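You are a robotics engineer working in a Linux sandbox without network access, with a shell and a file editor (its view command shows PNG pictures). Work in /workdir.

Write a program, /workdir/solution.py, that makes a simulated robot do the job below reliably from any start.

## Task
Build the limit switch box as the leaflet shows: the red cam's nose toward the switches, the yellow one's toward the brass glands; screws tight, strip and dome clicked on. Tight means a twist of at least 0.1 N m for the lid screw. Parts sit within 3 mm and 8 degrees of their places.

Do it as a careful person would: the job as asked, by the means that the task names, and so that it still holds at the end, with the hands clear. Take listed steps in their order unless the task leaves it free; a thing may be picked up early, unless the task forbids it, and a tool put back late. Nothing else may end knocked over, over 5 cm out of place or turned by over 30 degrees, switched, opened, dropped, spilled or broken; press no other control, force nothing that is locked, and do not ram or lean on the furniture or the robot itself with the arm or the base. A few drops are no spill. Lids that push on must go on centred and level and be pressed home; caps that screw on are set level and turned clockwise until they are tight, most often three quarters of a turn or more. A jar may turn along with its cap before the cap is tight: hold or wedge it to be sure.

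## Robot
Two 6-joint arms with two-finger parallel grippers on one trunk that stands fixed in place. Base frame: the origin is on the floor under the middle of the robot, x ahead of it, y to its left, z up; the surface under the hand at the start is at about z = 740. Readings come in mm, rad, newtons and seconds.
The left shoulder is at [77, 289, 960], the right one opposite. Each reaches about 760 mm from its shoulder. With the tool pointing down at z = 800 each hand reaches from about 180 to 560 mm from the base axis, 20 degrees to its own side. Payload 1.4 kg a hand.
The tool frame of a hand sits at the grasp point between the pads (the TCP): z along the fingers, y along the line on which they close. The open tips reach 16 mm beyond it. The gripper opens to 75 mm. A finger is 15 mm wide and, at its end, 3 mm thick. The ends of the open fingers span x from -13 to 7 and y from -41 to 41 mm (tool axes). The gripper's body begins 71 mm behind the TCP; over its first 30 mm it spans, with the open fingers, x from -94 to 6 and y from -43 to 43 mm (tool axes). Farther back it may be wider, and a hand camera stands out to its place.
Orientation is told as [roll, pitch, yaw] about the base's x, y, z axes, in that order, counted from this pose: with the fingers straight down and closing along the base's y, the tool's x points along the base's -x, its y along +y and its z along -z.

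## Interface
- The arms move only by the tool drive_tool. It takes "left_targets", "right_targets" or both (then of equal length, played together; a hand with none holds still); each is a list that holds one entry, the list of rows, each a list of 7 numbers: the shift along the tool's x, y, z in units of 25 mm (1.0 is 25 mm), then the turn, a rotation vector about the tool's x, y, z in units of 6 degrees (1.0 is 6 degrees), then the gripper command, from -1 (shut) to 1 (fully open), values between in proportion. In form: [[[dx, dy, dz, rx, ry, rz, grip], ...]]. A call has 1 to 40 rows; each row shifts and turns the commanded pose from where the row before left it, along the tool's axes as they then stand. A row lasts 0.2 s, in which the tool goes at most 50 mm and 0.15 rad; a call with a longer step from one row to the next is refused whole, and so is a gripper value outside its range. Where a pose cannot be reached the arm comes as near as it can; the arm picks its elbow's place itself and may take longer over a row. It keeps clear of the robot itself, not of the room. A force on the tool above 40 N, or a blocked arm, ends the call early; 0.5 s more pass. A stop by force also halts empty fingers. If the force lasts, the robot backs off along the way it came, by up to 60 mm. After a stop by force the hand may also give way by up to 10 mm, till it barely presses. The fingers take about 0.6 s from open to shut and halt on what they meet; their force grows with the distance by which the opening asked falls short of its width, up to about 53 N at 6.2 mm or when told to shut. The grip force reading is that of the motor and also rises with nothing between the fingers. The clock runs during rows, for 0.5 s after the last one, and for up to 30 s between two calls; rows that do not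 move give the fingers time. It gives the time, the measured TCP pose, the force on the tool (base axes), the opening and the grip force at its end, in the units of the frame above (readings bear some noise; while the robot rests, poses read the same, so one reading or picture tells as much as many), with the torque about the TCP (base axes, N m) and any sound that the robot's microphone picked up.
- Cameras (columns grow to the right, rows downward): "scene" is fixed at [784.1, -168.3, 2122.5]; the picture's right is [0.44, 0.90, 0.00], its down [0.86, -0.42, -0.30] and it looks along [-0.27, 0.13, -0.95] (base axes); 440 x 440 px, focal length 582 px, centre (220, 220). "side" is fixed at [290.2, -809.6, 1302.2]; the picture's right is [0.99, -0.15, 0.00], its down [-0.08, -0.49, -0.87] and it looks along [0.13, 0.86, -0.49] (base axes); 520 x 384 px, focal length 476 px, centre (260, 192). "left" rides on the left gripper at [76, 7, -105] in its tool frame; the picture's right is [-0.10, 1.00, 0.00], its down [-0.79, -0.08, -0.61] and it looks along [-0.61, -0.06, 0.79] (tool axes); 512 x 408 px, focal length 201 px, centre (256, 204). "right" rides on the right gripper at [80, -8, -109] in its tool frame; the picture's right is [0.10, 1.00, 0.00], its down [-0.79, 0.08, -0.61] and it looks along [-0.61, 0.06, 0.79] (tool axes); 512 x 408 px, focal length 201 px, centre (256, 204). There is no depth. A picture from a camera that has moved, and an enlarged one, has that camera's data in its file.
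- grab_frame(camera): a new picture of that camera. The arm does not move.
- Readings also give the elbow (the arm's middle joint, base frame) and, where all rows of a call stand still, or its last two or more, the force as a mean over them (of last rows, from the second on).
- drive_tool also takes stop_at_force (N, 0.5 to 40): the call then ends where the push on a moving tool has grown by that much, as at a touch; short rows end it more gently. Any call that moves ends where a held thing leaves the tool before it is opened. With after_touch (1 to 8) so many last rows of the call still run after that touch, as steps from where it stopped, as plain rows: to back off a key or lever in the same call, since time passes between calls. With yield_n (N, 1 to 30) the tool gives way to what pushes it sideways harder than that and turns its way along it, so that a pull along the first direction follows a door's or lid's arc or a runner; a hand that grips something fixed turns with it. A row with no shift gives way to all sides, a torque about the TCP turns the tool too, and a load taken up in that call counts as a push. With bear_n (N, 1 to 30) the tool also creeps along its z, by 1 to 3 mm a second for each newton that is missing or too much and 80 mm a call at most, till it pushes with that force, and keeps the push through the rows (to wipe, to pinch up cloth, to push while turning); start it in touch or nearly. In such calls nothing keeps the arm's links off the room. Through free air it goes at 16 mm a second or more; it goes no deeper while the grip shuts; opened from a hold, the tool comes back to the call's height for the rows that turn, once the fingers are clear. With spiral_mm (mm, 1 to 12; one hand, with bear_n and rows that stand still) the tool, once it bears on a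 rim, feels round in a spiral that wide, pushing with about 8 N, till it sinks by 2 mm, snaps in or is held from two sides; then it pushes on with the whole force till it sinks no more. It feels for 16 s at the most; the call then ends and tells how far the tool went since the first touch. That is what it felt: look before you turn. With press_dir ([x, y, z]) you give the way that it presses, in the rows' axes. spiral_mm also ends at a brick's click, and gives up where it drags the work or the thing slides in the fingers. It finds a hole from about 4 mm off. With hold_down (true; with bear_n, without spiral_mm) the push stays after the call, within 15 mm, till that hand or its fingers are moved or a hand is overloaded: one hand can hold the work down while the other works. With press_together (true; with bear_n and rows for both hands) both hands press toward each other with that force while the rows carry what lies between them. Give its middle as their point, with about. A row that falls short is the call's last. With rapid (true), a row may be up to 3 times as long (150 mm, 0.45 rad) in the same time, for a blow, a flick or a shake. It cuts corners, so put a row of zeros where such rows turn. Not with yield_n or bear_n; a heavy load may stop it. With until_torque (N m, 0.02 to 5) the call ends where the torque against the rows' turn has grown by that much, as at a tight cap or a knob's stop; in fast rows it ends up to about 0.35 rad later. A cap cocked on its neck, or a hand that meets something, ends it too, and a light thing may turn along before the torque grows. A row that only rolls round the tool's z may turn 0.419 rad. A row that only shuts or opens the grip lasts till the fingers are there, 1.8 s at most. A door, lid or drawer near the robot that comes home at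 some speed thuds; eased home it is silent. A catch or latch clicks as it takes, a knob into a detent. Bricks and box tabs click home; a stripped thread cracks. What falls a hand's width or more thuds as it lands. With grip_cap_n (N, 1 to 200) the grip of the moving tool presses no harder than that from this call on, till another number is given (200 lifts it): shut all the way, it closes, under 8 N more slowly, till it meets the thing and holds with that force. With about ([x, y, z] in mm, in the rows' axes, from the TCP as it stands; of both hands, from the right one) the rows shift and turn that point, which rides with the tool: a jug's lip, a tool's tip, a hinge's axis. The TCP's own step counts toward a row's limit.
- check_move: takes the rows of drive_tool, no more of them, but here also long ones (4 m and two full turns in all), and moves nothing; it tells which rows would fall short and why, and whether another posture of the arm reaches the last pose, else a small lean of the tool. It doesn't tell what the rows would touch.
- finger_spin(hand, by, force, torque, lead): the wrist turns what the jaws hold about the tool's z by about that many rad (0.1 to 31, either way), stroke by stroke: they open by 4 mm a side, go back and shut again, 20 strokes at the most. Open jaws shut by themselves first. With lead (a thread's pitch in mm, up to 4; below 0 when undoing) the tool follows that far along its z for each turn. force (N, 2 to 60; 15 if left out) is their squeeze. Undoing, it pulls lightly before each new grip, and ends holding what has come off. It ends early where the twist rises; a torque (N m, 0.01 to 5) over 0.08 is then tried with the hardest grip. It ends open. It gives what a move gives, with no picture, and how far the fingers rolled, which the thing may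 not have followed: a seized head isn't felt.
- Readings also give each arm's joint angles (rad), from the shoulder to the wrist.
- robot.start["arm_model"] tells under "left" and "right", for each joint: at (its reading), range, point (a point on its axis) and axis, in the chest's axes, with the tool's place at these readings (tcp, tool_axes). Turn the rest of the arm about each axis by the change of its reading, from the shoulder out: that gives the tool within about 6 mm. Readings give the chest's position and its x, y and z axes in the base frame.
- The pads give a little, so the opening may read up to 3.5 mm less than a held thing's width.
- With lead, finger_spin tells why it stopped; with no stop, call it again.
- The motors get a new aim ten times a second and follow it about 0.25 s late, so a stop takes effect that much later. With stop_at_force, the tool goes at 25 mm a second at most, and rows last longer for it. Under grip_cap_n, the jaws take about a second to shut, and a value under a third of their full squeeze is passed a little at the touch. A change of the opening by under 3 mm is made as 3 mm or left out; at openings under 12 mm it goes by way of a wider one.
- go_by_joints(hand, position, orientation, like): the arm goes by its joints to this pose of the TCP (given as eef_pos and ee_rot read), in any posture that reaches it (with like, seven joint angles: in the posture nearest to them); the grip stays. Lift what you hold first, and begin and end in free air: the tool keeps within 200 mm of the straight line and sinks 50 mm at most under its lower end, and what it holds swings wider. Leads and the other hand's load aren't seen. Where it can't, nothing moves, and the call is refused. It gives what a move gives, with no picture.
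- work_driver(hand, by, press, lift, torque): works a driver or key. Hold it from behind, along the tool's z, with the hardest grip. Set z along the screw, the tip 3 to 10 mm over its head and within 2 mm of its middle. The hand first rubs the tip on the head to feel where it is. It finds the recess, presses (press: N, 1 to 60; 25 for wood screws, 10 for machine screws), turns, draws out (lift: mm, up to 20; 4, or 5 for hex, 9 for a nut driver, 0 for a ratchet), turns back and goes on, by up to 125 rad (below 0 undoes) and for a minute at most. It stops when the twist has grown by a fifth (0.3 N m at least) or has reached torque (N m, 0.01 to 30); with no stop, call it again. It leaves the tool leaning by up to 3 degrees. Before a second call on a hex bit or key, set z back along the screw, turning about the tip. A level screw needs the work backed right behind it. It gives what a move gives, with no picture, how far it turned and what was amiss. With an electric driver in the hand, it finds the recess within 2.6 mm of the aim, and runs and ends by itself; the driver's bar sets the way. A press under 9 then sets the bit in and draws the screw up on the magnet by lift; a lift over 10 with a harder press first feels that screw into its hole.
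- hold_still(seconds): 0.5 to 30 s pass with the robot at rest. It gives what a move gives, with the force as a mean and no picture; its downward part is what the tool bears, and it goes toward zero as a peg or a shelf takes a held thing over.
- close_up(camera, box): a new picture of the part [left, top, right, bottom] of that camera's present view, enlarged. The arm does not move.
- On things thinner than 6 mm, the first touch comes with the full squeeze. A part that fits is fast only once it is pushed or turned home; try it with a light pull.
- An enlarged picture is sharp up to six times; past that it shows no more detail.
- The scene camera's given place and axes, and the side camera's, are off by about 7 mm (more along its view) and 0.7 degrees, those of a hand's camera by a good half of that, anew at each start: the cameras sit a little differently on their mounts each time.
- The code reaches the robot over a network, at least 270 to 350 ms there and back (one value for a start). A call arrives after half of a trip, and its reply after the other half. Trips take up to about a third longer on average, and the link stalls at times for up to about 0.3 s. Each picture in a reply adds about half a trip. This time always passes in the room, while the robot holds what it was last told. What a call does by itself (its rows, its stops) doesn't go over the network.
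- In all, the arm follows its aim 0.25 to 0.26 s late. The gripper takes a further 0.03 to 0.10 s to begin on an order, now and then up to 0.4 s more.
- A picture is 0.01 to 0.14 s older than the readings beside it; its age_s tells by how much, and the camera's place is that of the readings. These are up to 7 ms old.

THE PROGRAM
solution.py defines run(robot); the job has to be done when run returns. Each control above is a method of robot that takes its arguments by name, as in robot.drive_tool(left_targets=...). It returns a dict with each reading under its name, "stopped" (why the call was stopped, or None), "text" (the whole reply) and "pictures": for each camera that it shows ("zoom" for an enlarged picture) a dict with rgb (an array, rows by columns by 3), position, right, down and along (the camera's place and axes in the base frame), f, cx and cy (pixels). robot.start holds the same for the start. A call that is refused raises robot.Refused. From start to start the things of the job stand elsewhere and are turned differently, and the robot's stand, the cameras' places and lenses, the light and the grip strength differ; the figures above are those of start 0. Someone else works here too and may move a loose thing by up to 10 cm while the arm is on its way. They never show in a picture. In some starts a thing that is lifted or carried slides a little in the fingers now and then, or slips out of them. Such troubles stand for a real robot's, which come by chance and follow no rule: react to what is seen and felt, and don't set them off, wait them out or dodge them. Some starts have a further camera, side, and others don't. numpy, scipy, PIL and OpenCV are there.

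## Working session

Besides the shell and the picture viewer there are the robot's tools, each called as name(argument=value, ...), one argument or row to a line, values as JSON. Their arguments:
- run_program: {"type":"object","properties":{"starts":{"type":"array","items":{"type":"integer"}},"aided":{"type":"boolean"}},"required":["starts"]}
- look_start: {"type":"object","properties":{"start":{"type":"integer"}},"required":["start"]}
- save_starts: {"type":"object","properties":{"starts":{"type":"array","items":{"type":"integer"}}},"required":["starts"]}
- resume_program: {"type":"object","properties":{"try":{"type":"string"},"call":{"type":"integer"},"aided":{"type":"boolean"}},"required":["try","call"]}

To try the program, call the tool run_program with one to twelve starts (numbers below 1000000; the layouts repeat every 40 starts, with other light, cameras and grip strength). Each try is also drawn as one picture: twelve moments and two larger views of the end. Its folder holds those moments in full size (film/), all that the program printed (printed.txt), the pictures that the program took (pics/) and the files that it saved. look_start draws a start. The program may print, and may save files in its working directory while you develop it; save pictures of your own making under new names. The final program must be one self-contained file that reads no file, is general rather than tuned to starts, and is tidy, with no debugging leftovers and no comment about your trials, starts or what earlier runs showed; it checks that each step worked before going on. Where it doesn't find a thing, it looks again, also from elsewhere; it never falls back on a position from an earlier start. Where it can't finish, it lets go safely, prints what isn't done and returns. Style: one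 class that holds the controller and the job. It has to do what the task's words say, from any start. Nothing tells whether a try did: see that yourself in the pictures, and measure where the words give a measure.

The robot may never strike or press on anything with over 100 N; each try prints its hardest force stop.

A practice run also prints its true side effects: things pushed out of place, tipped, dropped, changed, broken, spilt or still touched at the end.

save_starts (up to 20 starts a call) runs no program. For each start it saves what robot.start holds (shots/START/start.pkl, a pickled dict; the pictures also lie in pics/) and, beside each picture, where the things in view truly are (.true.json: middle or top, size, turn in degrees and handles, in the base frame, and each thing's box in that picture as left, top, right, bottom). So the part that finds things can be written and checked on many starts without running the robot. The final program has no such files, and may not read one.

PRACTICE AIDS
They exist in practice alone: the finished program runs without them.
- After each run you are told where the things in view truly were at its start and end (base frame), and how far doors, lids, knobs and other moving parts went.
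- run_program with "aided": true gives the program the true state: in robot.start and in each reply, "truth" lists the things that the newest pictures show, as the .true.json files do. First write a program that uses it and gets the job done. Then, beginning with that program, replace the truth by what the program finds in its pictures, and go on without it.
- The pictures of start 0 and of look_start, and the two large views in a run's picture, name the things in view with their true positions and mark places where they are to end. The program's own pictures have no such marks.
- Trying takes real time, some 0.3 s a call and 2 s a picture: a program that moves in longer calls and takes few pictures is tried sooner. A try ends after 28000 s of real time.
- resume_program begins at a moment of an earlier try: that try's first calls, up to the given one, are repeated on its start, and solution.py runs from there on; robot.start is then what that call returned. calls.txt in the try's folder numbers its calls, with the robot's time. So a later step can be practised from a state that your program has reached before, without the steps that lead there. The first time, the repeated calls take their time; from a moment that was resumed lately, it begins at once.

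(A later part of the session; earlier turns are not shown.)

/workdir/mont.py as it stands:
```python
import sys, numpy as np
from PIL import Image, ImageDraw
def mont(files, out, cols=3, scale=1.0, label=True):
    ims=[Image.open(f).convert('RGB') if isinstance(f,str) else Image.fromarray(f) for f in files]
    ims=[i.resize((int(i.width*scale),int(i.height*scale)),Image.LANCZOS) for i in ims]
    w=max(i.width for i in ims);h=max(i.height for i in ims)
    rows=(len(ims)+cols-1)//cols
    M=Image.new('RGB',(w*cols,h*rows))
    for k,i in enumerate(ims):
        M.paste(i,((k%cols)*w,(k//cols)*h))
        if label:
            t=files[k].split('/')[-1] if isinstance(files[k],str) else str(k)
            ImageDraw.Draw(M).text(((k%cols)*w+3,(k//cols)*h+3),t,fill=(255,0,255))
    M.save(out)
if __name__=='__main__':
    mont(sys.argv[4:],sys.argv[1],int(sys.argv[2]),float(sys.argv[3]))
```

```bash
cd /workdir; ls runs; cat runs/*5_start0/printed.txt; tail -qn1 runs/00[5-8]*/printed.txt
```

```text
003_start0
004_start1
005_start0
005_start1
005_start11
005_start9
/workdir/runs/005_start0 True 2
[317.1, 102.4, 978.5] [-0.003, 0.002, -0.002]
zero 0.9 [317.1, 102.4, 978.5] [-0.003, 0.002, -0.002] [0.579, 0.34, 0.0, 1.433, 1.37, 1.567, 0.578] [0.4, -0.8, 0.8] None
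down80 2.5 [316.4, 100.5, 899.0] [-0.007, -0.002, -0.003] [0.585, 0.374, 0.0, 1.705, 1.059, 1.566, 0.581] [2.1, -1.6, 1.2] None
zero 3.5 [316.3, 101.1, 898.7] [-0.005, 0.0, -0.002] [0.583, 0.374, 0.0, 1.705, 1.059, 1.566, 0.579] [-0.1, 0.4, 0.9] None
zero 4.5 [316.3, 101.1, 898.7] [-0.005, 0.0, -0.002] [0.583, 0.374, 0.0, 1.705, 1.059, 1.566, 0.579] [-0.1, -0.8, 0.1] None
zero 5.5 [316.3, 101.1, 898.7] [-0.005, 0.0, -0.002] [0.583, 0.374, 0.0, 1.705, 1.059, 1.566, 0.579] [0.3, -0.3, 0.5] None
ax0 +1 6.5 [316.3, 101.6, 898.7] [-0.005, 0.0, -0.002] [0.581, 0.374, 0.0, 1.707, 1.059, 1.566, 0.579] [0.3, -0.9, 0.3] None
ax0 +1 7.5 [314.6, 102.8, 896.8] [-0.002, 0.005, -0.002] [0.583, 0.374, 0.0, 1.714, 1.058, 1.566, 0.579] [1.3, -1.4, 0.5] None
ax0 +1 8.5 [314.3, 102.6, 897.0] [-0.002, 0.005, -0.002] [0.583, 0.374, 0.0, 1.714, 1.058, 1.566, 0.581] [1.5, -0.7, -0.3] None
ax0 +1 9.5 [313.5, 102.3, 896.8] [-0.002, 0.007, -0.002] [0.585, 0.372, 0.0, 1.717, 1.058, 1.566, 0.583] [0.7, -0.5, 0.4] None
ax0 +1 10.5 [312.9, 102.4, 897.6] [-0.002, 0.005, -0.002] [0.585, 0.367, 0.0, 1.719, 1.058, 1.566, 0.583] [1.6, -1.8, 0.3] None
ax0 +1 11.5 [311.5, 103.5, 897.9] [-0.002, 0.007, -0.002] [0.585, 0.363, 0.0, 1.726, 1.058, 1.566, 0.583] [1.0, -0.6, -0.6] None
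ax0 -1 12.5 [311.5, 103.5, 897.9] [-0.002, 0.007, -0.002] [0.585, 0.363, 0.0, 1.726, 1.058, 1.566, 0.583] [1.4, 0.0, 0.1] None
ax0 -1 13.5 [312.4, 103.5, 897.8] [-0.002, 0.005, 0.0] [0.583, 0.363, 0.0, 1.724, 1.058, 1.566, 0.583] [-2.1, 1.0, -0.2] None
ax0 -1 14.5 [313.1, 103.2, 898.4] [-0.004, 0.004, 0.0] [0.583, 0.363, 0.0, 1.721, 1.058, 1.566, 0.583] [-0.9, 0.3, -0.6] None
ax0 -1 15.5 [314.6, 102.7, 898.8] [-0.003, 0.002, 0.0] [0.581, 0.365, 0.0, 1.716, 1.058, 1.566, 0.583] [-1.5, 1.3, -0.1] None
ax0 -1 16.5 [315.0, 102.4, 899.5] [-0.005, 0.0, 0.0] [0.581, 0.365, 0.0, 1.714, 1.059, 1.566, 0.583] [-1.0, 0.4, -0.1] None
ax0 -1 17.5 [315.4, 102.4, 899.3] [-0.003, 0.002, -0.002] [0.581, 0.368, 0.0, 1.71, 1.061, 1.566, 0.579] [-3.5, 2.1, -0.7] None
ax0 -1 18.5 [316.3, 102.5, 899.1] [-0.005, 0.0, -0.002] [0.579, 0.37, 0.0, 1.707, 1.061, 1.567, 0.578] [-1.3, 0.5, -1.0] None
ax0 -1 19.5 [318.5, 101.6, 899.1] [-0.005, 0.002, -0.002] [0.579, 0.379, 0.0, 1.696, 1.065, 1.567, 0.578] [-3.4, 0.4, -0.7] None
ax1 +1 20.5 [318.5, 101.6, 899.2] [-0.005, 0.0, -0.002] [0.579, 0.379, 0.0, 1.696, 1.065, 1.567, 0.578] [-0.1, -0.7, -0.2] None
ax1 +1 21.5 [318.9, 102.9, 899.3] [-0.005, 0.0, -0.002] [0.576, 0.379, 0.0, 1.696, 1.065, 1.567, 0.574] [-0.3, 0.3, -0.4] None
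ax1 +1 22.5 [319.6, 104.0, 899.5] [-0.005, 0.0, -0.002] [0.571, 0.379, 0.0, 1.696, 1.066, 1.567, 0.571] [2.5, -2.5, 0.0] None
ax1 +1 23.5 [320.1, 104.6, 899.3] [-0.005, 0.0, -0.002] [0.569, 0.379, 0.0, 1.696, 1.065, 1.567, 0.569] [1.2, -0.7, -0.1] None
ax1 +1 24.5 [320.6, 105.5, 899.3] [-0.005, 0.0, -0.002] [0.567, 0.379, 0.0, 1.696, 1.065, 1.567, 0.565] [0.4, -0.8, 0.4] None
ax1 +1 25.5 [318.5, 106.9, 897.8] [-0.002, 0.005, -0.002] [0.565, 0.377, 0.0, 1.705, 1.065, 1.567, 0.565] [0.2, -0.9, 0.4] None
ax1 -1 26.5 [318.2, 106.5, 897.7] [0.0, 0.007, -0.002] [0.567, 0.377, 0.0, 1.705, 1.065, 1.567, 0.565] [1.0, -1.0, -0.7] None
ax1 -1 27.5 [318.3, 106.4, 897.8] [-0.002, 0.006, -0.002] [0.567, 0.377, 0.0, 1.705, 1.065, 1.567, 0.565] [2.4, -1.7, 0.7] None
ax1 -1 28.5 [317.8, 105.8, 897.8] [0.0, 0.007, -0.002] [0.571, 0.377, 0.0, 1.705, 1.065, 1.567, 0.567] [0.3, 0.6, -0.5] None
ax1 -1 29.5 [318.7, 105.1, 898.5] [-0.002, 0.003, -0.002] [0.571, 0.377, 0.0, 1.702, 1.065, 1.567, 0.569] [-1.0, 0.8, -0.8] None
ax1 -1 30.5 [318.3, 104.5, 898.4] [-0.003, 0.003, -0.002] [0.572, 0.377, 0.0, 1.702, 1.065, 1.567, 0.571] [-1.2, 1.5, -0.3] None
ax1 -1 31.5 [317.8, 103.7, 898.3] [-0.003, 0.003, -0.002] [0.574, 0.377, 0.0, 1.702, 1.065, 1.567, 0.572] [-0.4, 0.4, 0.0] None
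ax1 -1 32.5 [318.7, 102.1, 899.3] [-0.003, 0.002, -0.002] [0.578, 0.38, 0.0, 1.695, 1.065, 1.567, 0.576] [-0.7, 1.0, -0.5] None
ax1 -1 33.5 [317.9, 100.8, 898.9] [-0.005, 0.0, -0.002] [0.581, 0.379, 0.0, 1.696, 1.065, 1.566, 0.579] [0.7, 0.3, 0.9] None
ax2 +1 34.5 [318.2, 100.9, 898.4] [-0.003, 0.002, -0.002] [0.581, 0.382, 0.0, 1.695, 1.065, 1.566, 0.578] [-0.9, 0.2, -0.5] None
ax2 +1 35.5 [318.7, 100.6, 898.3] [-0.005, 0.0, -0.002] [0.581, 0.382, 0.0, 1.695, 1.061, 1.566, 0.579] [0.7, 0.8, -0.1] None
ax2 +1 36.5 [318.5, 100.6, 896.9] [-0.005, 0.0, -0.002] [0.581, 0.382, 0.0, 1.7, 1.056, 1.566, 0.579] [-0.4, 0.4, 0.0] None
ax2 +1 37.5 [318.7, 100.7, 896.4] [-0.005, 0.0, -0.002] [0.579, 0.384, 0.0, 1.7, 1.054, 1.566, 0.578] [0.0, -0.9, 1.0] None
ax2 +1 38.5 [319.3, 100.9, 894.7] [-0.003, 0.002, -0.002] [0.579, 0.389, 0.0, 1.7, 1.052, 1.566, 0.578] [0.0, 1.0, 0.4] None
ax2 +1 39.5 [319.1, 100.5, 893.2] [-0.005, 0.0, -0.002] [0.579, 0.389, 0.0, 1.707, 1.042, 1.567, 0.579] [1.5, -0.9, 0.6] None
ax2 -1 40.5 [319.5, 101.9, 893.1] [-0.003, 0.002, 0.002] [0.578, 0.389, 0.0, 1.707, 1.045, 1.567, 0.578] [-2.1, 1.5, -0.1] None
ax2 -1 41.5 [318.9, 101.4, 893.4] [-0.003, 0.002, 0.0] [0.579, 0.389, 0.0, 1.705, 1.047, 1.567, 0.578] [-1.0, 0.7, 0.6] None
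ax2 -1 42.5 [318.6, 101.6, 893.9] [-0.002, 0.004, 0.0] [0.579, 0.389, 0.0, 1.703, 1.051, 1.567, 0.578] [-0.3, 0.7, -0.9] None
ax2 -1 43.5 [318.7, 101.6, 895.6] [-0.002, 0.005, 0.0] [0.578, 0.389, 0.0, 1.698, 1.058, 1.567, 0.578] [-0.8, 0.8, -0.5] None
ax2 -1 44.5 [317.9, 101.0, 895.9] [0.0, 0.007, -0.001] [0.581, 0.389, 0.0, 1.696, 1.063, 1.567, 0.579] [-2.1, 1.8, -0.6] None
ax2 -1 45.5 [317.6, 101.3, 896.8] [0.0, 0.009, -0.001] [0.579, 0.387, 0.0, 1.695, 1.066, 1.566, 0.579] [-0.4, -0.1, 0.5] None
ax2 -1 46.5 [317.8, 101.3, 897.4] [0.0, 0.009, -0.001] [0.581, 0.387, 0.0, 1.691, 1.068, 1.566, 0.579] [-0.2, -0.1, -1.0] None
ax2 -1 47.5 [319.1, 100.4, 898.9] [-0.002, 0.005, -0.002] [0.581, 0.389, 0.0, 1.684, 1.072, 1.566, 0.579] [-0.8, 0.2, -0.3] None
real 20.160158157348633
real 20.160158157348633
real 22.4542453289032
real 21.16895866394043
real 20.582386255264282
```

```bash
cd /workdir
mkdir -p dev; cat > dev/lib.py <<'EOF'
import numpy as np, cv2, pickle
from scipy.spatial.transform import Rotation as Rot
def rv(v): return cv2.Rodrigues(np.asarray(v,float))[0]
def vr(R): return Rot.from_matrix(R).as_rotvec()
def T(R=None,p=(0,0,0)):
    M=np.eye(4)
    if R is not None: M[:3,:3]=R
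    M[:3,3]=p
    return M
def inv(M): return T(M[:3,:3].T,-M[:3,:3].T@M[:3,3])
def tf(M,P): return np.asarray(P,float)@M[:3,:3].T+M[:3,3]
def Rz(a): return rv([0,0,a])
def Ry(a): return rv([0,a,0])
def Rx(a): return rv([a,0,0])
DOWN=np.diag([-1.,1,-1])
def pose_of(r,h): return T(Rot.from_euler('xyz',r[h+'_ee_rot']).as_matrix()@DOWN, r[h+'_eef_pos'])
def cam_of(p): return T(np.array([p['right'],p['down'],p['along']]).T,p['position'])
J6=[0,1,3,4,5,6]
class Arm:
    def __init__(s,start,h):
        m=start['arm_model'][h]; c=np.array(start['chest position'])
        s.q0=np.array(m['at'])[J6]; s.lim=np.array(m['range'])[J6]
        s.p=np.array(m['point'])[J6]+c; s.a=np.array(m['axis'])[J6]; s.a/=np.linalg.norm(s.a,axis=1)[:,None]
        R=np.array(m['tool_axes']).T
        s.T0=T(Rot.from_matrix(R).as_matrix(),np.array(m['tcp'])+c)
    def fk(s,q,jac=False):
        M=np.eye(4); A=[];P=[]
        for i in range(6):
            A.append(M[:3,:3]@s.a[i]);P.append(tf(M,s.p[i]))
            R=rv(s.a[i]*(q[i]-s.q0[i])); M=M@T(R,s.p[i]-R@s.p[i])
        M=M@s.T0
        if not jac: return M
        A=np.array(A);P=np.array(P)
        return M,np.vstack([np.cross(A,M[:3,3]-P).T,A.T]),A,P
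    def ik(s,G,q=None):
        q=np.array(s.q0 if q is None else q,float); W=np.array([1,1,1,200,200,200.])
        for it in range(60):
            M,J,_,_=s.fk(q,True)
            e=np.r_[G[:3,3]-M[:3,3],vr(G[:3,:3]@M[:3,:3].T)]*W
            if np.linalg.norm(e)<0.01: return q,True
            J=J*W[:,None]
            d=np.linalg.solve(J.T@J+25*np.eye(6),J.T@e)
            q=np.clip(q+d*min(1,0.4/np.abs(d).max()),s.lim[:,0]+.02,s.lim[:,1]-.02)
        return q,False
class Dev:
    def __init__(s,robot):
        s.r=robot; s.last=robot.start; s.arm={h:Arm(robot.start,h) for h in('left','right')}
        s.grip={'left':1,'right':1}; s.shots=[]; s.log=open('log.txt','w')
        s.mount={h:inv(pose_of(robot.start,h))@cam_of(robot.start['pictures'][h]) for h in s.arm} if 'left' in robot.start['pictures'] else None
        s.truth=robot.start.get('truth')
    def say(s,*a): print(*a,file=s.log,flush=True)
    def q(s,h): return np.array(s.last[h+'_joint angles'])[J6]
    def pose(s,h): return pose_of(s.last,h)
    def play(s,h,poses,**k):
        rows=[];C=s.pose(h)
        for P in poses:
            D=inv(C)@P; C=P
            rows.append(list(D[:3,3]/25)+list(np.degrees(vr(D[:3,:3]))/6)+[s.grip[h]])
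        for i in range(0,len(rows),40):
            s.last=s.r.drive_tool(**{h+'_targets':[rows[i:i+40]]},**k)
            if s.last['stopped']: s.say('STOP',s.last['stopped']); break
        return s.last
    def line(s,h,G,step=30,**k):
        C=s.pose(h); w=vr(G[:3,:3]@C[:3,:3].T); d=G[:3,3]-C[:3,3]
        n=int(max(np.linalg.norm(d)/step,np.linalg.norm(w)/0.13))+1
        return s.play(h,[T(rv(w*t)@C[:3,:3],C[:3,3]+d*t) for t in np.arange(1,n+1)/n],**k)
    def joints(s,h,q):
        a=s.arm[h]; q0=s.q(h); n=1
        while True:
            P=[a.fk(q0+(q-q0)*t) for t in np.arange(n+1)/n]
            D=[inv(x)@y for x,y in zip(P,P[1:])]
            if max(np.linalg.norm(d[:3,3]) for d in D)<35 and max(np.linalg.norm(vr(d[:3,:3])) for d in D)<0.125: break
            n+=1
        E=s.pose(h)@inv(P[0])
        return s.play(h,[E@p for p in P[1:]])
    def goto(s,h,G):
        q,ok=s.arm[h].ik(G,s.q(h))
        if not ok: q,ok=s.arm[h].ik(G)
        if not ok: s.say('no ik',G[:3,3]); return False
        s.joints(h,q)
        s.line(h,G)
        return True
    def setgrip(s,h,w,**k):
        s.grip[h]=w/37.5-1
        s.last=s.r.drive_tool(**{h+'_targets':[[[0,0,0,0,0,0,s.grip[h]]]*2]},**k)
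    def keep(s,r,key,cam,tag):
        p=dict(r['pictures'][key]); p['cam']=cam; p['tag']=tag
        p['read']={k:v for k,v in s.last.items() if k not in('pictures','text','truth','arm_model')}
        p['truth']=r.get('truth'); s.shots.append(p); return p
    def full(s,cam,tag=''):
        p=s.keep(s.r.grab_frame(camera=cam),cam,cam,tag); return p
    def zoom(s,cam,X,rad,tag=''):
        if cam in s.arm: C=s.pose(cam)@s.mount[cam]; p=s.r.start['pictures'][cam]
        else: p=s.r.start['pictures'][cam]; C=cam_of(p)
        x=tf(inv(C),X); u=x[:2]/x[2]*p['f']+[p['cx'],p['cy']]
        H,W=p['rgb'].shape[:2]
        hh=min(max(rad*p['f']/x[2],H/12),H/2); hw=hh*W/H
        u=np.clip(u,[hw,hh],[W-hw,H-hh])
        r=s.r.close_up(camera=cam,box=[int(u[0]-hw),int(u[1]-hh),int(u[0]+hw),int(u[1]+hh)])
        return s.keep(r,'zoom',cam,tag)
    def save(s,name='shots.pkl'): pickle.dump((s.shots,{k:v for k,v in s.r.start.items() if k!='pictures'}),open(name,'wb'))
def down(p,yaw=0,pitch=0,roll=0): return T(Rz(np.radians(yaw))@Ry(np.radians(pitch))@Rx(np.radians(roll))@DOWN,p)
EOF
cat > solution.py <<'EOF'
import sys; sys.path.insert(0,'/workdir/dev')
from lib import *
def run(robot):
    d=Dev(robot)
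    th={}
    for t in robot.start['truth']: th.setdefault(t['name'],[]).append(t)
    B=np.array(th['switch box base'][0]['centre'],float); B[2]=790
    park={'left':down([250,420,980],60),'right':down([250,-420,980],-60)}
    rng=np.random.default_rng(0)
    for h,o in (('left','right'),('right','left')):
        d.goto(o,park[o])
        for w in (0,20,45,75):
            d.setgrip(h,w); d.zoom(h,d.pose(h)[:3,3],50,'finger%d'%w)
        d.full(h,'fingerfull')
        n=0
        while n<26:
            yaw=rng.uniform(-150,150); pitch=rng.uniform(-30,35); roll=rng.uniform(-20,20)
            G=down([0,0,0],yaw,pitch,roll); C=G@d.mount[h]
            dist=rng.uniform(200,300); ray=np.array([rng.uniform(-.15,.15),rng.uniform(-.5,-.25),1]); ray/=np.linalg.norm(ray)
            G[:3,3]=B-C[:3,:3]@ray*dist-C[:3,3]
            q,ok=d.arm[h].ik(G)
            if not ok or G[2,3]<895 or G[0,3]>520: continue
            q0=d.q(h); P=np.array([d.arm[h].fk(q0+(q-q0)*t)[:3,3] for t in np.linspace(0,1,12)])
            if P[:,2].min()<885 or P[:,0].max()>530: continue
            d.goto(h,G); n+=1
            d.zoom(h,B,100,'base')
            d.say(h,np.round(G[:3,3]),np.round(d.pose(h)[:3,3]-G[:3,3],1),np.round(d.arm[h].fk(d.q(h))[:3,3]-d.pose(h)[:3,3],1))
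    d.goto('right',park['right'])
    for c in ('scene','side'): d.zoom(c,B,95,'base')
    d.save()
EOF
```

```text
(no output)
```

run_program(
  starts=[7,35],
  aided=true,
)

```text
start 7: the program ran to its end; ended at 315 s after 182 calls; force stops 0; side effects: none; picture: runs/006_start7/film.png
truly, at the start (base frame, mm): switch box base middle [474.0, 44.0, 796.0], turned -20.0 degrees; micro switch middle [458.0, 238.0, 753.0], turned -77.0 degrees; micro switch middle [469.0, 164.0, 753.0], turned -96.0 degrees; switch spacer middle [448.0, 284.0, 751.0], turned 180.0 degrees; red cam middle [540.0, 385.0, 748.0], turned -159.0 degrees; yellow cam middle [338.0, 244.0, 748.0], turned 111.0 degrees; switch box lid middle [528.0, -357.0, 777.0], turned -94.0 degrees; beacon drum middle [443.0, -164.0, 756.0], turned 49.0 degrees; terminal strip middle [427.0, -75.0, 748.0], turned -59.0 degrees; lid screw middle [452.0, -430.0, 744.0], turned -77.0 degrees; clear dome middle [369.0, -338.0, 755.0], turned -14.0 degrees; electric cross screwdriver middle [620.0, 220.0, 899.0], turned -89.0 degrees; way bar (green end pushed in: it drives in; red: o middle [615.0, 219.0, 848.0], slid to 5.0 (shut -5.0, open 5.0); electric cross screwdriver shaft middle [621.0, 220.0, 795.0], turned to 0.0 degrees (shut 0.0, open 360.0)
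truly, at the end (base frame, mm): switch box base middle [474.0, 44.0, 796.0], turned -20.0 degrees; micro switch middle [458.0, 238.0, 753.0], turned -77.0 degrees; micro switch middle [469.0, 164.0, 753.0], turned -96.0 degrees; switch spacer middle [448.0, 284.0, 751.0], turned 180.0 degrees; red cam middle [540.0, 385.0, 748.0], turned -159.0 degrees; yellow cam middle [338.0, 244.0, 748.0], turned 111.0 degrees; switch box lid middle [528.0, -357.0, 777.0], turned -94.0 degrees; beacon drum middle [443.0, -164.0, 756.0], turned 49.0 degrees; terminal strip middle [427.0, -75.0, 748.0], turned -59.0 degrees; lid screw middle [691.0, -312.0, 744.0], turned 52.0 degrees; lid screw middle [452.0, -430.0, 744.0], turned -77.0 degrees; clear dome middle [369.0, -338.0, 755.0], turned -14.0 degrees; electric cross screwdriver middle [622.0, 221.0, 899.0], turned -89.0 degrees; way bar (green end pushed in: it drives in; red: o middle [617.0, 220.0, 849.0], slid to 5.0 (shut -5.0, open 5.0)
truly, parts that move: way bar (green end pushed in: it drives in; red: o slides from -5 (shut) to 5 (open) mm: 5 at the start, 5 to 5 on the way, 5 at the end; electric cross screwdriver shaft turns from 0 (shut) to 360 (open) degrees: 0 at the start, 0 to 0 on the way, 0 at the end

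start 35: the program ran to its end; ended at 313 s after 182 calls; force stops 0; side effects: none; picture: runs/006_start35/film.png
truly, at the start (base frame, mm): switch box base middle [472.0, 47.0, 796.0], turned -4.0 degrees; micro switch middle [382.0, 266.0, 753.0], turned -95.0 degrees; micro switch middle [432.0, 211.0, 753.0], turned -85.0 degrees; switch spacer middle [475.0, 172.0, 751.0], turned 113.0 degrees; red cam middle [491.0, 295.0, 753.0], turned 45.0 degrees; yellow cam middle [563.0, 406.0, 748.0], turned -28.0 degrees; switch box lid middle [518.0, -378.0, 774.0], turned -89.0 degrees; beacon drum middle [460.0, -65.0, 752.0], turned -158.0 degrees; terminal strip middle [403.0, 143.0, 753.0], turned 3.0 degrees; lid screw middle [359.0, -239.0, 744.0], turned 160.0 degrees; lid screw middle [313.0, -33.0, 744.0], turned -86.0 degrees; clear dome middle [382.0, -99.0, 755.0], turned 136.0 degrees; electric cross screwdriver middle [553.0, 269.0, 899.0], turned -85.0 degrees; way bar (green end pushed in: it drives in; red: o middle [548.0, 269.0, 848.0], slid to 5.0 (shut -5.0, open 5.0); electric cross screwdriver shaft middle [554.0, 269.0, 795.0], turned to 0.0 degrees (shut 0.0, open 360.0)
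truly, at the end (base frame, mm): switch box base middle [472.0, 47.0, 796.0], turned -4.0 degrees; micro switch middle [382.0, 266.0, 753.0], turned -95.0 degrees; micro switch middle [432.0, 211.0, 753.0], turned -85.0 degrees; switch spacer middle [475.0, 172.0, 751.0], turned 113.0 degrees; red cam middle [491.0, 295.0, 753.0], turned 45.0 degrees; yellow cam middle [563.0, 406.0, 748.0], turned -28.0 degrees; switch box lid middle [518.0, -378.0, 774.0], turned -89.0 degrees; beacon drum middle [460.0, -65.0, 752.0], turned -158.0 degrees; terminal strip middle [403.0, 143.0, 753.0], turned 3.0 degrees; lid screw middle [359.0, -239.0, 744.0], turned 160.0 degrees; clear dome middle [382.0, -99.0, 755.0], turned 136.0 degrees; electric cross screwdriver middle [552.0, 272.0, 899.0], turned -115.0 degrees; way bar (green end pushed in: it drives in; red: o middle [548.0, 273.0, 848.0], slid to 5.0 (shut -5.0, open 5.0); electric cross screwdriver shaft middle [554.0, 269.0, 795.0], turned to -391.0 degrees (shut 0.0, open 360.0)
truly, parts that move: way bar (green end pushed in: it drives in; red: o slides from -5 (shut) to 5 (open) mm: 5 at the start, 5 to 5 on the way, 5 at the end; electric cross screwdriver shaft turns from 0 (shut) to 360 (open) degrees: 0 at the start, -391 to 0 on the way, -391 at the end
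```

```bash
cd /workdir; sed -n '1,6p;27,30p' runs/006_start7/log.txt; python3 - <<'EOF'
import pickle
from mont import mont
S,st=pickle.load(open('runs/006_start7/shots.pkl','rb'))
mont([s['rgb'] for s in S[:16]],'/tmp/a.png',4,0.9)
print([(round(s['f']),s['cx'],s['cy']) for s in S[:8]])
EOF
```

```text
left [443.  62. 941.] [-0.3  0.2  0.1] [ 0.1 -0.1  0.5]
left [428.  59. 949.] [ 1.1 -0.1 -1.5] [0.2 0.1 0.1]
left [470.  84. 952.] [-0.2  0.2  1.3] [ 0.5 -0.1 -0.1]
left [463. 109. 908.] [-1.2 -0.5 -0.8] [0.  0.2 0.3]
left [448.  90. 905.] [-0.3  1.  -1.8] [-0.3  0.3 -0.3]
left [469. 102. 927.] [-0.5 -0.   0.8] [-0.1 -0.1 -0. ]
right [490. -24. 905.] [1.2 0.2 1.6] [-0.1 -0.1  0.3]
right [420.  33. 947.] [-0.1  0.3 -0.2] [ 0.1 -0.3 -0.5]
right [405.  37. 922.] [-0.8  0.3  0. ] [-0.1 -0.   0.1]
right [413.   5. 935.] [ 1.   0.4 -0.4] [-0.2  0.3  0.5]
[(550, 260.1, 219.1), (550, 260.1, 219.1), (550, 260.1, 219.1), (550, 260.1, 219.1), (201, 256.0, 204.0), (512, 253.4, 420.8), (550, 302.6, 394.3), (512, 299.4, 456.4)]
```

View /tmp/a.png

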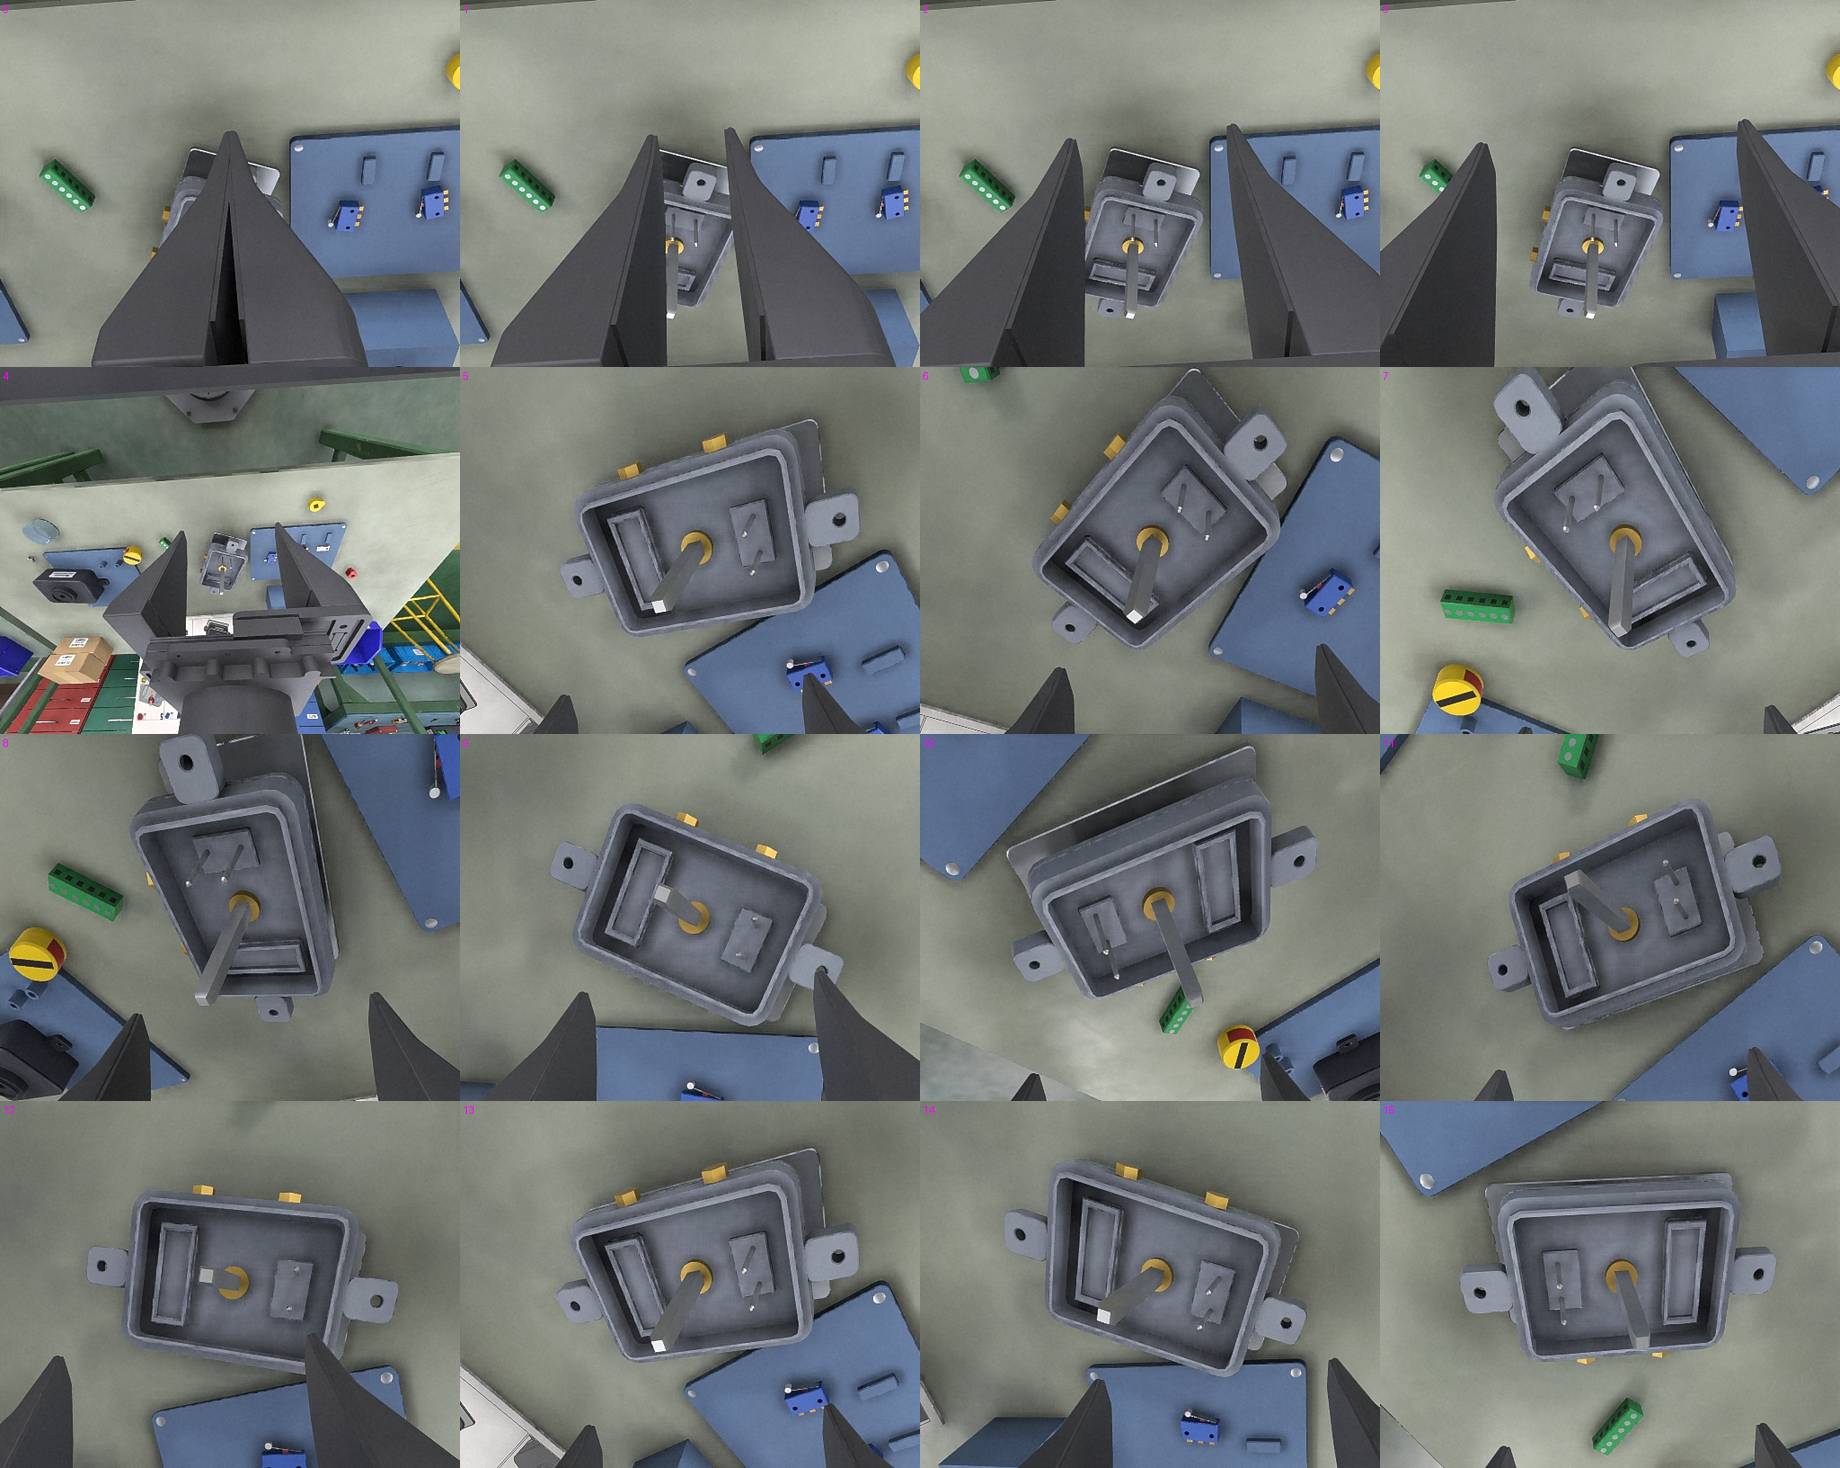

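```bash
cd /workdir; cat >> dev/lib.py <<'EOF'
def hand_pts(G):
    P=np.array([[x,y,z] for x,y,z in [(0,-42,16),(0,42,16),(0,0,16),(-13,-42,16),(-13,42,16),(-50,-60,-50),(-50,60,-50),(0,-65,-55),(0,65,-55),(-94,-43,-71),(-94,43,-71),(6,-43,-71),(6,43,-71),(-94,0,-71),(-44,0,-71),(76,0,-105),(95,0,-110),(40,0,-115),(-44,0,-130),(-44,0,-180),(-44,0,-240),(-90,0,-240)]],float)
    return tf(G,P)
def clear(G,th):
    P=hand_pts(G)
    if P[:,2].min()<775: return False
    for name,rad,top in (('electric cross screwdriver',75,1000),('switch box base',125,875),('switch box lid',120,830)):
        for t in th.get(name,[]):
            c=np.array(t['centre'][:2])
            if ((np.linalg.norm(P[:,:2]-c,axis=1)<rad)&(P[:,2]<top)).any(): return False
    return not ((P[:,0]>600)&(P[:,2]<760+(P[:,0]-600)*1.8)&(abs(P[:,1])<380)).any()
def orbit(d,h,X,rad,tag,th,want,dist=(120,170),rng=np.random.default_rng(0)):
    for az,el in want:
        best=None
        for k in range(250):
            a=np.radians(az+rng.normal()*10); e=np.radians(min(89,el+rng.normal()*4))
            v=np.array([np.cos(a)*np.cos(e),np.sin(a)*np.cos(e),np.sin(e)])
            G=down([0,0,0],rng.uniform(-170,170),rng.uniform(-45,45),rng.uniform(-35,35)); C=G@d.mount[h]
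            ray=C[:3,:3].T@-v
            if ray[2]<0.3 or abs(ray[0]/ray[2])>0.7 or not -0.8<ray[1]/ray[2]<-0.32: continue
            G[:3,3]=X+v*rng.uniform(*dist)-C[:3,3]
            if not clear(G,th): continue
            q,ok=d.arm[h].ik(G)
            if not ok: continue
            q0=d.q(h)
            for lift in (0,80,140):
                ways=[q0]
                if lift:
                    for A in (d.pose(h),G):
                        U=A.copy(); U[2,3]=max(U[2,3],800+lift); qq,o=d.arm[h].ik(U,q if A is G else q0); ways.append(qq)
                ways.append(q)
                if all(clear(d.arm[h].fk(a+(b-a)*t),th) for a,b in zip(ways,ways[1:]) for t in np.linspace(0.1,1,10)): best=ways[1:]; break
            if best: break
        if not best: d.say('none',tag,az,el); continue
        for q in best: d.joints(h,q)
        p=d.zoom(h,X,rad*3+25,tag+'_wide'); d.zoom(h,X,rad,tag)
EOF
cat > solution.py <<'EOF'
import sys; sys.path.insert(0,'/workdir/dev')
from lib import *
def run(robot):
    d=Dev(robot)
    th={}
    for t in robot.start['truth']: th.setdefault(t['name'],[]).append(t)
    park={'left':down([200,450,980],60),'right':down([200,-450,980],-60)}
    W=[(180,88),(180,45),(90,45),(0,50),(270,45),(135,25),(225,25)]
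    for h,o in (('left','right'),('right','left')):
        d.goto(o,park[o])
        B=np.array(th['switch box base'][0]['centre'],float); B[2]=790
        orbit(d,h,B,85,'base',th,[(180,88),(180,45),(90,45),(270,45),(135,25),(225,25),(180,20),(0,65)],(170,230))
        for name,rad in (('micro switch',24),('switch spacer',22),('red cam',24),('yellow cam',24),('terminal strip',32),('lid screw',18),('beacon drum',32),('clear dome',38),('switch box lid',95)):
            if name not in th: continue
            X=np.array(min(th[name],key=lambda t:t['centre'][2])['centre'],float)
            if (X[1]>0)!=(h=='left'): continue
            orbit(d,h,X,rad,name,th,W,(125,170) if rad<50 else (170,230))
        d.goto(h,down([d.pose(h)[0,3]*.5+150,d.pose(h)[1,3],960]))
    d.save()
EOF
```

```text
(no output)
```

run_program(
  starts=[30,10],
  aided=true,
)

```text
start 30: the program ran to its end; ended at 191 s after 111 calls; force stops 0; side effects: none; picture: runs/007_start30/film.png
truly, at the start (base frame, mm): switch box base middle [413.0, 30.0, 796.0], turned -90.0 degrees; micro switch middle [408.0, 343.0, 753.0], turned -87.0 degrees; micro switch middle [414.0, 284.0, 753.0], turned -75.0 degrees; switch spacer middle [291.0, -8.0, 743.0], turned -115.0 degrees; red cam middle [416.0, 172.0, 748.0], turned -29.0 degrees; yellow cam middle [516.0, 30.0, 748.0], turned 108.0 degrees; switch box lid middle [433.0, -233.0, 777.0], turned -106.0 degrees; beacon drum middle [260.0, 52.0, 752.0], turned -89.0 degrees; terminal strip middle [523.0, 126.0, 748.0], turned 56.0 degrees; lid screw middle [346.0, 166.0, 744.0], turned 90.0 degrees; lid screw middle [304.0, 124.0, 744.0], turned -7.0 degrees; clear dome middle [287.0, -316.0, 759.0],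 turned -1.0 degrees; electric cross screwdriver middle [541.0, 284.0, 899.0], turned -96.0 degrees; way bar (green end pushed in: it drives in; red: o middle [536.0, 284.0, 848.0], slid to 5.0 (shut -5.0, open 5.0); electric cross screwdriver shaft middle [542.0, 284.0, 795.0], turned to 0.0 degrees (shut 0.0, open 360.0); leaflet middle [706.0, 54.0, 873.0], turned -111.0 degrees
truly, at the end (base frame, mm): switch box base middle [413.0, 30.0, 796.0], turned -90.0 degrees; micro switch middle [408.0, 343.0, 753.0], turned -87.0 degrees; micro switch middle [414.0, 284.0, 753.0], turned -75.0 degrees; switch spacer middle [291.0, -8.0, 743.0], turned -115.0 degrees; red cam middle [416.0, 172.0, 748.0], turned -29.0 degrees; yellow cam middle [516.0, 30.0, 748.0], turned 108.0 degrees; switch box lid middle [433.0, -233.0, 777.0], turned -106.0 degrees; beacon drum middle [260.0, 52.0, 752.0], turned -89.0 degrees; terminal strip middle [523.0, 126.0, 748.0], turned 56.0 degrees; lid screw middle [346.0, 166.0, 744.0], turned 90.0 degrees; lid screw middle [304.0, 124.0, 744.0], turned -7.0 degrees; clear dome middle [287.0, -316.0, 759.0], turned -1.0 degrees; electric cross screwdriver middle [541.0, 284.0, 899.0], turned -96.0 degrees; way bar (green end pushed in: it drives in; red: o middle [536.0, 284.0, 848.0], slid to 5.0 (shut -5.0, open 5.0); electric cross screwdriver shaft middle [542.0, 284.0, 795.0], turned to 0.0 degrees (shut 0.0, open 360.0); small gland box middle [719.0, -494.0, 830.0], turned -94.0 degrees
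truly, parts that move: way bar (green end pushed in: it drives in; red: o slides from -5 (shut) to 5 (open) mm: 5 at the start, 5 to 5 on the way, 5 at the end; electric cross screwdriver shaft turns from 0 (shut) to 360 (open) degrees: 0 at the start, 0 to 0 on the way, 0 at the end

start 10: the program ran to its end; ended at 230 s after 139 calls; force stops 0; side effects: none; picture: runs/007_start10/film.png
truly, at the start (base frame, mm): switch box base middle [538.0, -155.0, 796.0], turned -86.0 degrees; micro switch middle [494.0, 92.0, 753.0], turned -121.0 degrees; micro switch middle [433.0, 99.0, 759.0], turned -94.0 degrees; switch spacer middle [415.0, -219.0, 743.0], turned -168.0 degrees; red cam middle [454.0, -23.0, 748.0], turned -128.0 degrees; yellow cam middle [600.0, -26.0, 748.0], turned -127.0 degrees; switch box lid middle [553.0, -376.0, 777.0], turned -94.0 degrees; beacon drum middle [340.0, -166.0, 752.0], turned 174.0 degrees; terminal strip middle [331.0, 144.0, 748.0], turned 83.0 degrees; lid screw middle [345.0, -223.0, 744.0], turned -137.0 degrees; lid screw middle [406.0, -15.0, 744.0], turned 102.0 degrees; clear dome middle [436.0, -534.0, 755.0], turned 115.0 degrees; electric cross screwdriver middle [634.0, 120.0, 899.0], turned -94.0 degrees; way bar (green end pushed in: it drives in; red: o middle [629.0, 120.0, 848.0], slid to 5.0 (shut -5.0, open 5.0)
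truly, at the end (base frame, mm): switch box base middle [538.0, -155.0, 796.0], turned -86.0 degrees; micro switch middle [494.0, 92.0, 753.0], turned -121.0 degrees; micro switch middle [433.0, 99.0, 759.0], turned -94.0 degrees; switch spacer middle [415.0, -219.0, 743.0], turned -168.0 degrees; red cam middle [454.0, -23.0, 748.0], turned -128.0 degrees; yellow cam middle [600.0, -26.0, 748.0], turned -127.0 degrees; switch box lid middle [553.0, -376.0, 777.0], turned -94.0 degrees; beacon drum middle [340.0, -166.0, 752.0], turned 174.0 degrees; terminal strip middle [354.0, 206.0, 748.0], turned 91.0 degrees; lid screw middle [345.0, -223.0, 744.0], turned -137.0 degrees; lid screw middle [406.0, -15.0, 744.0], turned 102.0 degrees; clear dome middle [436.0, -534.0, 755.0], turned 115.0 degrees
truly, parts that move: way bar (green end pushed in: it drives in; red: o slides from -5 (shut) to 5 (open) mm: 5 at the start, 5 to 5 on the way, 5 at the end; electric cross screwdriver shaft turns from 0 (shut) to 360 (open) degrees: 0 at the start, 0 to 0 on the way, 0 at the end
```

```bash
cd /workdir; cat runs/007*/log.txt | cut -c1-150 | paste -sd';'; python3 - <<'EOF'
import pickle
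from mont import mont
for k in (30,10):
    S,st=pickle.load(open(f'runs/007_start{k}/shots.pkl','rb'))
    from collections import Counter
    print(Counter(s['tag'] for s in S if 'wide' not in s['tag']))
    if k==30: mont([s['rgb'] for s in S if s['tag'] in('micro switch','switch spacer','red cam')],'/tmp/a.png',5,0.75)
EOF
```

```text
none base 180 88;none base 180 45;none base 270 45;none base 135 25;none base 225 25;none base 180 20;none base 0 65;none micro switch 0 50;none micro switch 270 45;none terminal strip 0 50;none terminal strip 135 25;none base 90 45;none base 135 25;none base 225 25;none base 180 20;none base 0 65;none switch spacer 180 88;none switch spacer 90 45;none switch spacer 0 50;none switch spacer 135 25;none switch spacer 225 25;none red cam 180 88;none red cam 180 45;none red cam 90 45;none red cam 0 50;none red cam 270 45;none red cam 135 25;none red cam 225 25;none yellow cam 180 88;none yellow cam 180 45;none yellow cam 90 45;none yellow cam 0 50;none yellow cam 270 45;none yellow cam 135 25;none yellow cam 225 25;none lid screw 180 88;none lid screw 90 45;none lid screw 0 50;none lid screw 135 25;none lid screw 225 25;none beacon drum 90 45;none beacon drum 0 50;none beacon drum 225 25;none clear dome 135 25;none switch box lid 0 50;none switch box lid 135 25;none base 135 25;none base 225 25;none base 180 20;none base 0 65;none micro switch 180 88;none micro switch 180 45;none micro switch 90 45;none micro switch 0 50;none micro switch 270 45;none red cam 180 88;none red cam 90 45;none red cam 0 50;none red cam 270 45;none red cam 135 25;none red cam 225 25;none yellow cam 180 88;none yellow cam 180 45;none yellow cam 0 50;none yellow cam 270 45;none yellow cam 135 25;none yellow cam 225 25;none terminal strip 180 88;none terminal strip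 180 45;none terminal strip 90 45;none terminal strip 0 50;none terminal strip 270 45;none terminal strip 135 25;none terminal strip 225 25;none lid screw 180 88;none lid screw 0 50;none lid screw 270 45;none lid screw 225 25;none beacon drum 180 88;none beacon drum 180 45;none beacon drum 90 45;none beacon drum 0 50;none beacon drum 270 45;none beacon drum 225 25;none base 180 88;none base 90 45;none base 135 25;none base 225 25;none base 180 20;none base 0 65;none switch spacer 180 88;none switch spacer 180 45;none switch spacer 90 45;none switch spacer 0 50;none switch spacer 135 25;none switch spacer 225 25;none clear dome 135 25;none clear dome 225 25;none switch box lid 0 50;none switch box lid 135 25
Counter({'base': 6, 'clear dome': 5, 'switch box lid': 5, 'lid screw': 3, 'micro switch': 2, 'red cam': 1, 'yellow cam': 1, 'beacon drum': 1, 'switch spacer': 1})
Counter({'clear dome': 6, 'micro switch': 5, 'terminal strip': 5, 'switch box lid': 5, 'base': 4, 'beacon drum': 4, 'switch spacer': 2, 'lid screw': 2})
```

View /tmp/a.png

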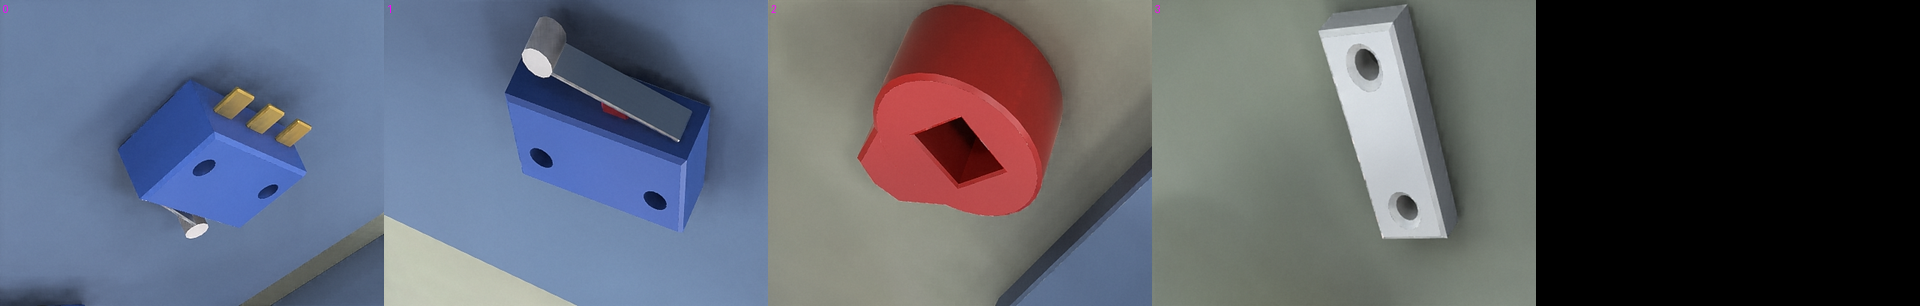

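```bash
cd /workdir; python3 - <<'EOF'
import pickle
from mont import mont
S,st=pickle.load(open(f'runs/007_start30/shots.pkl','rb'))
S2,st=pickle.load(open(f'runs/007_start10/shots.pkl','rb'))
g=lambda S,t:[s['rgb'] for s in S if s['tag']==t]
mont(g(S,'base')[:3]+g(S2,'base')[:1]+g(S,'switch box lid')[:4]+g(S,'clear dome')[:2]+g(S2,'clear dome')[:2]+g(S,'lid screw')[:2]+g(S2,'terminal strip')[:2],'/tmp/a.png',4,0.95)
EOF
```

```text
(no output)
```

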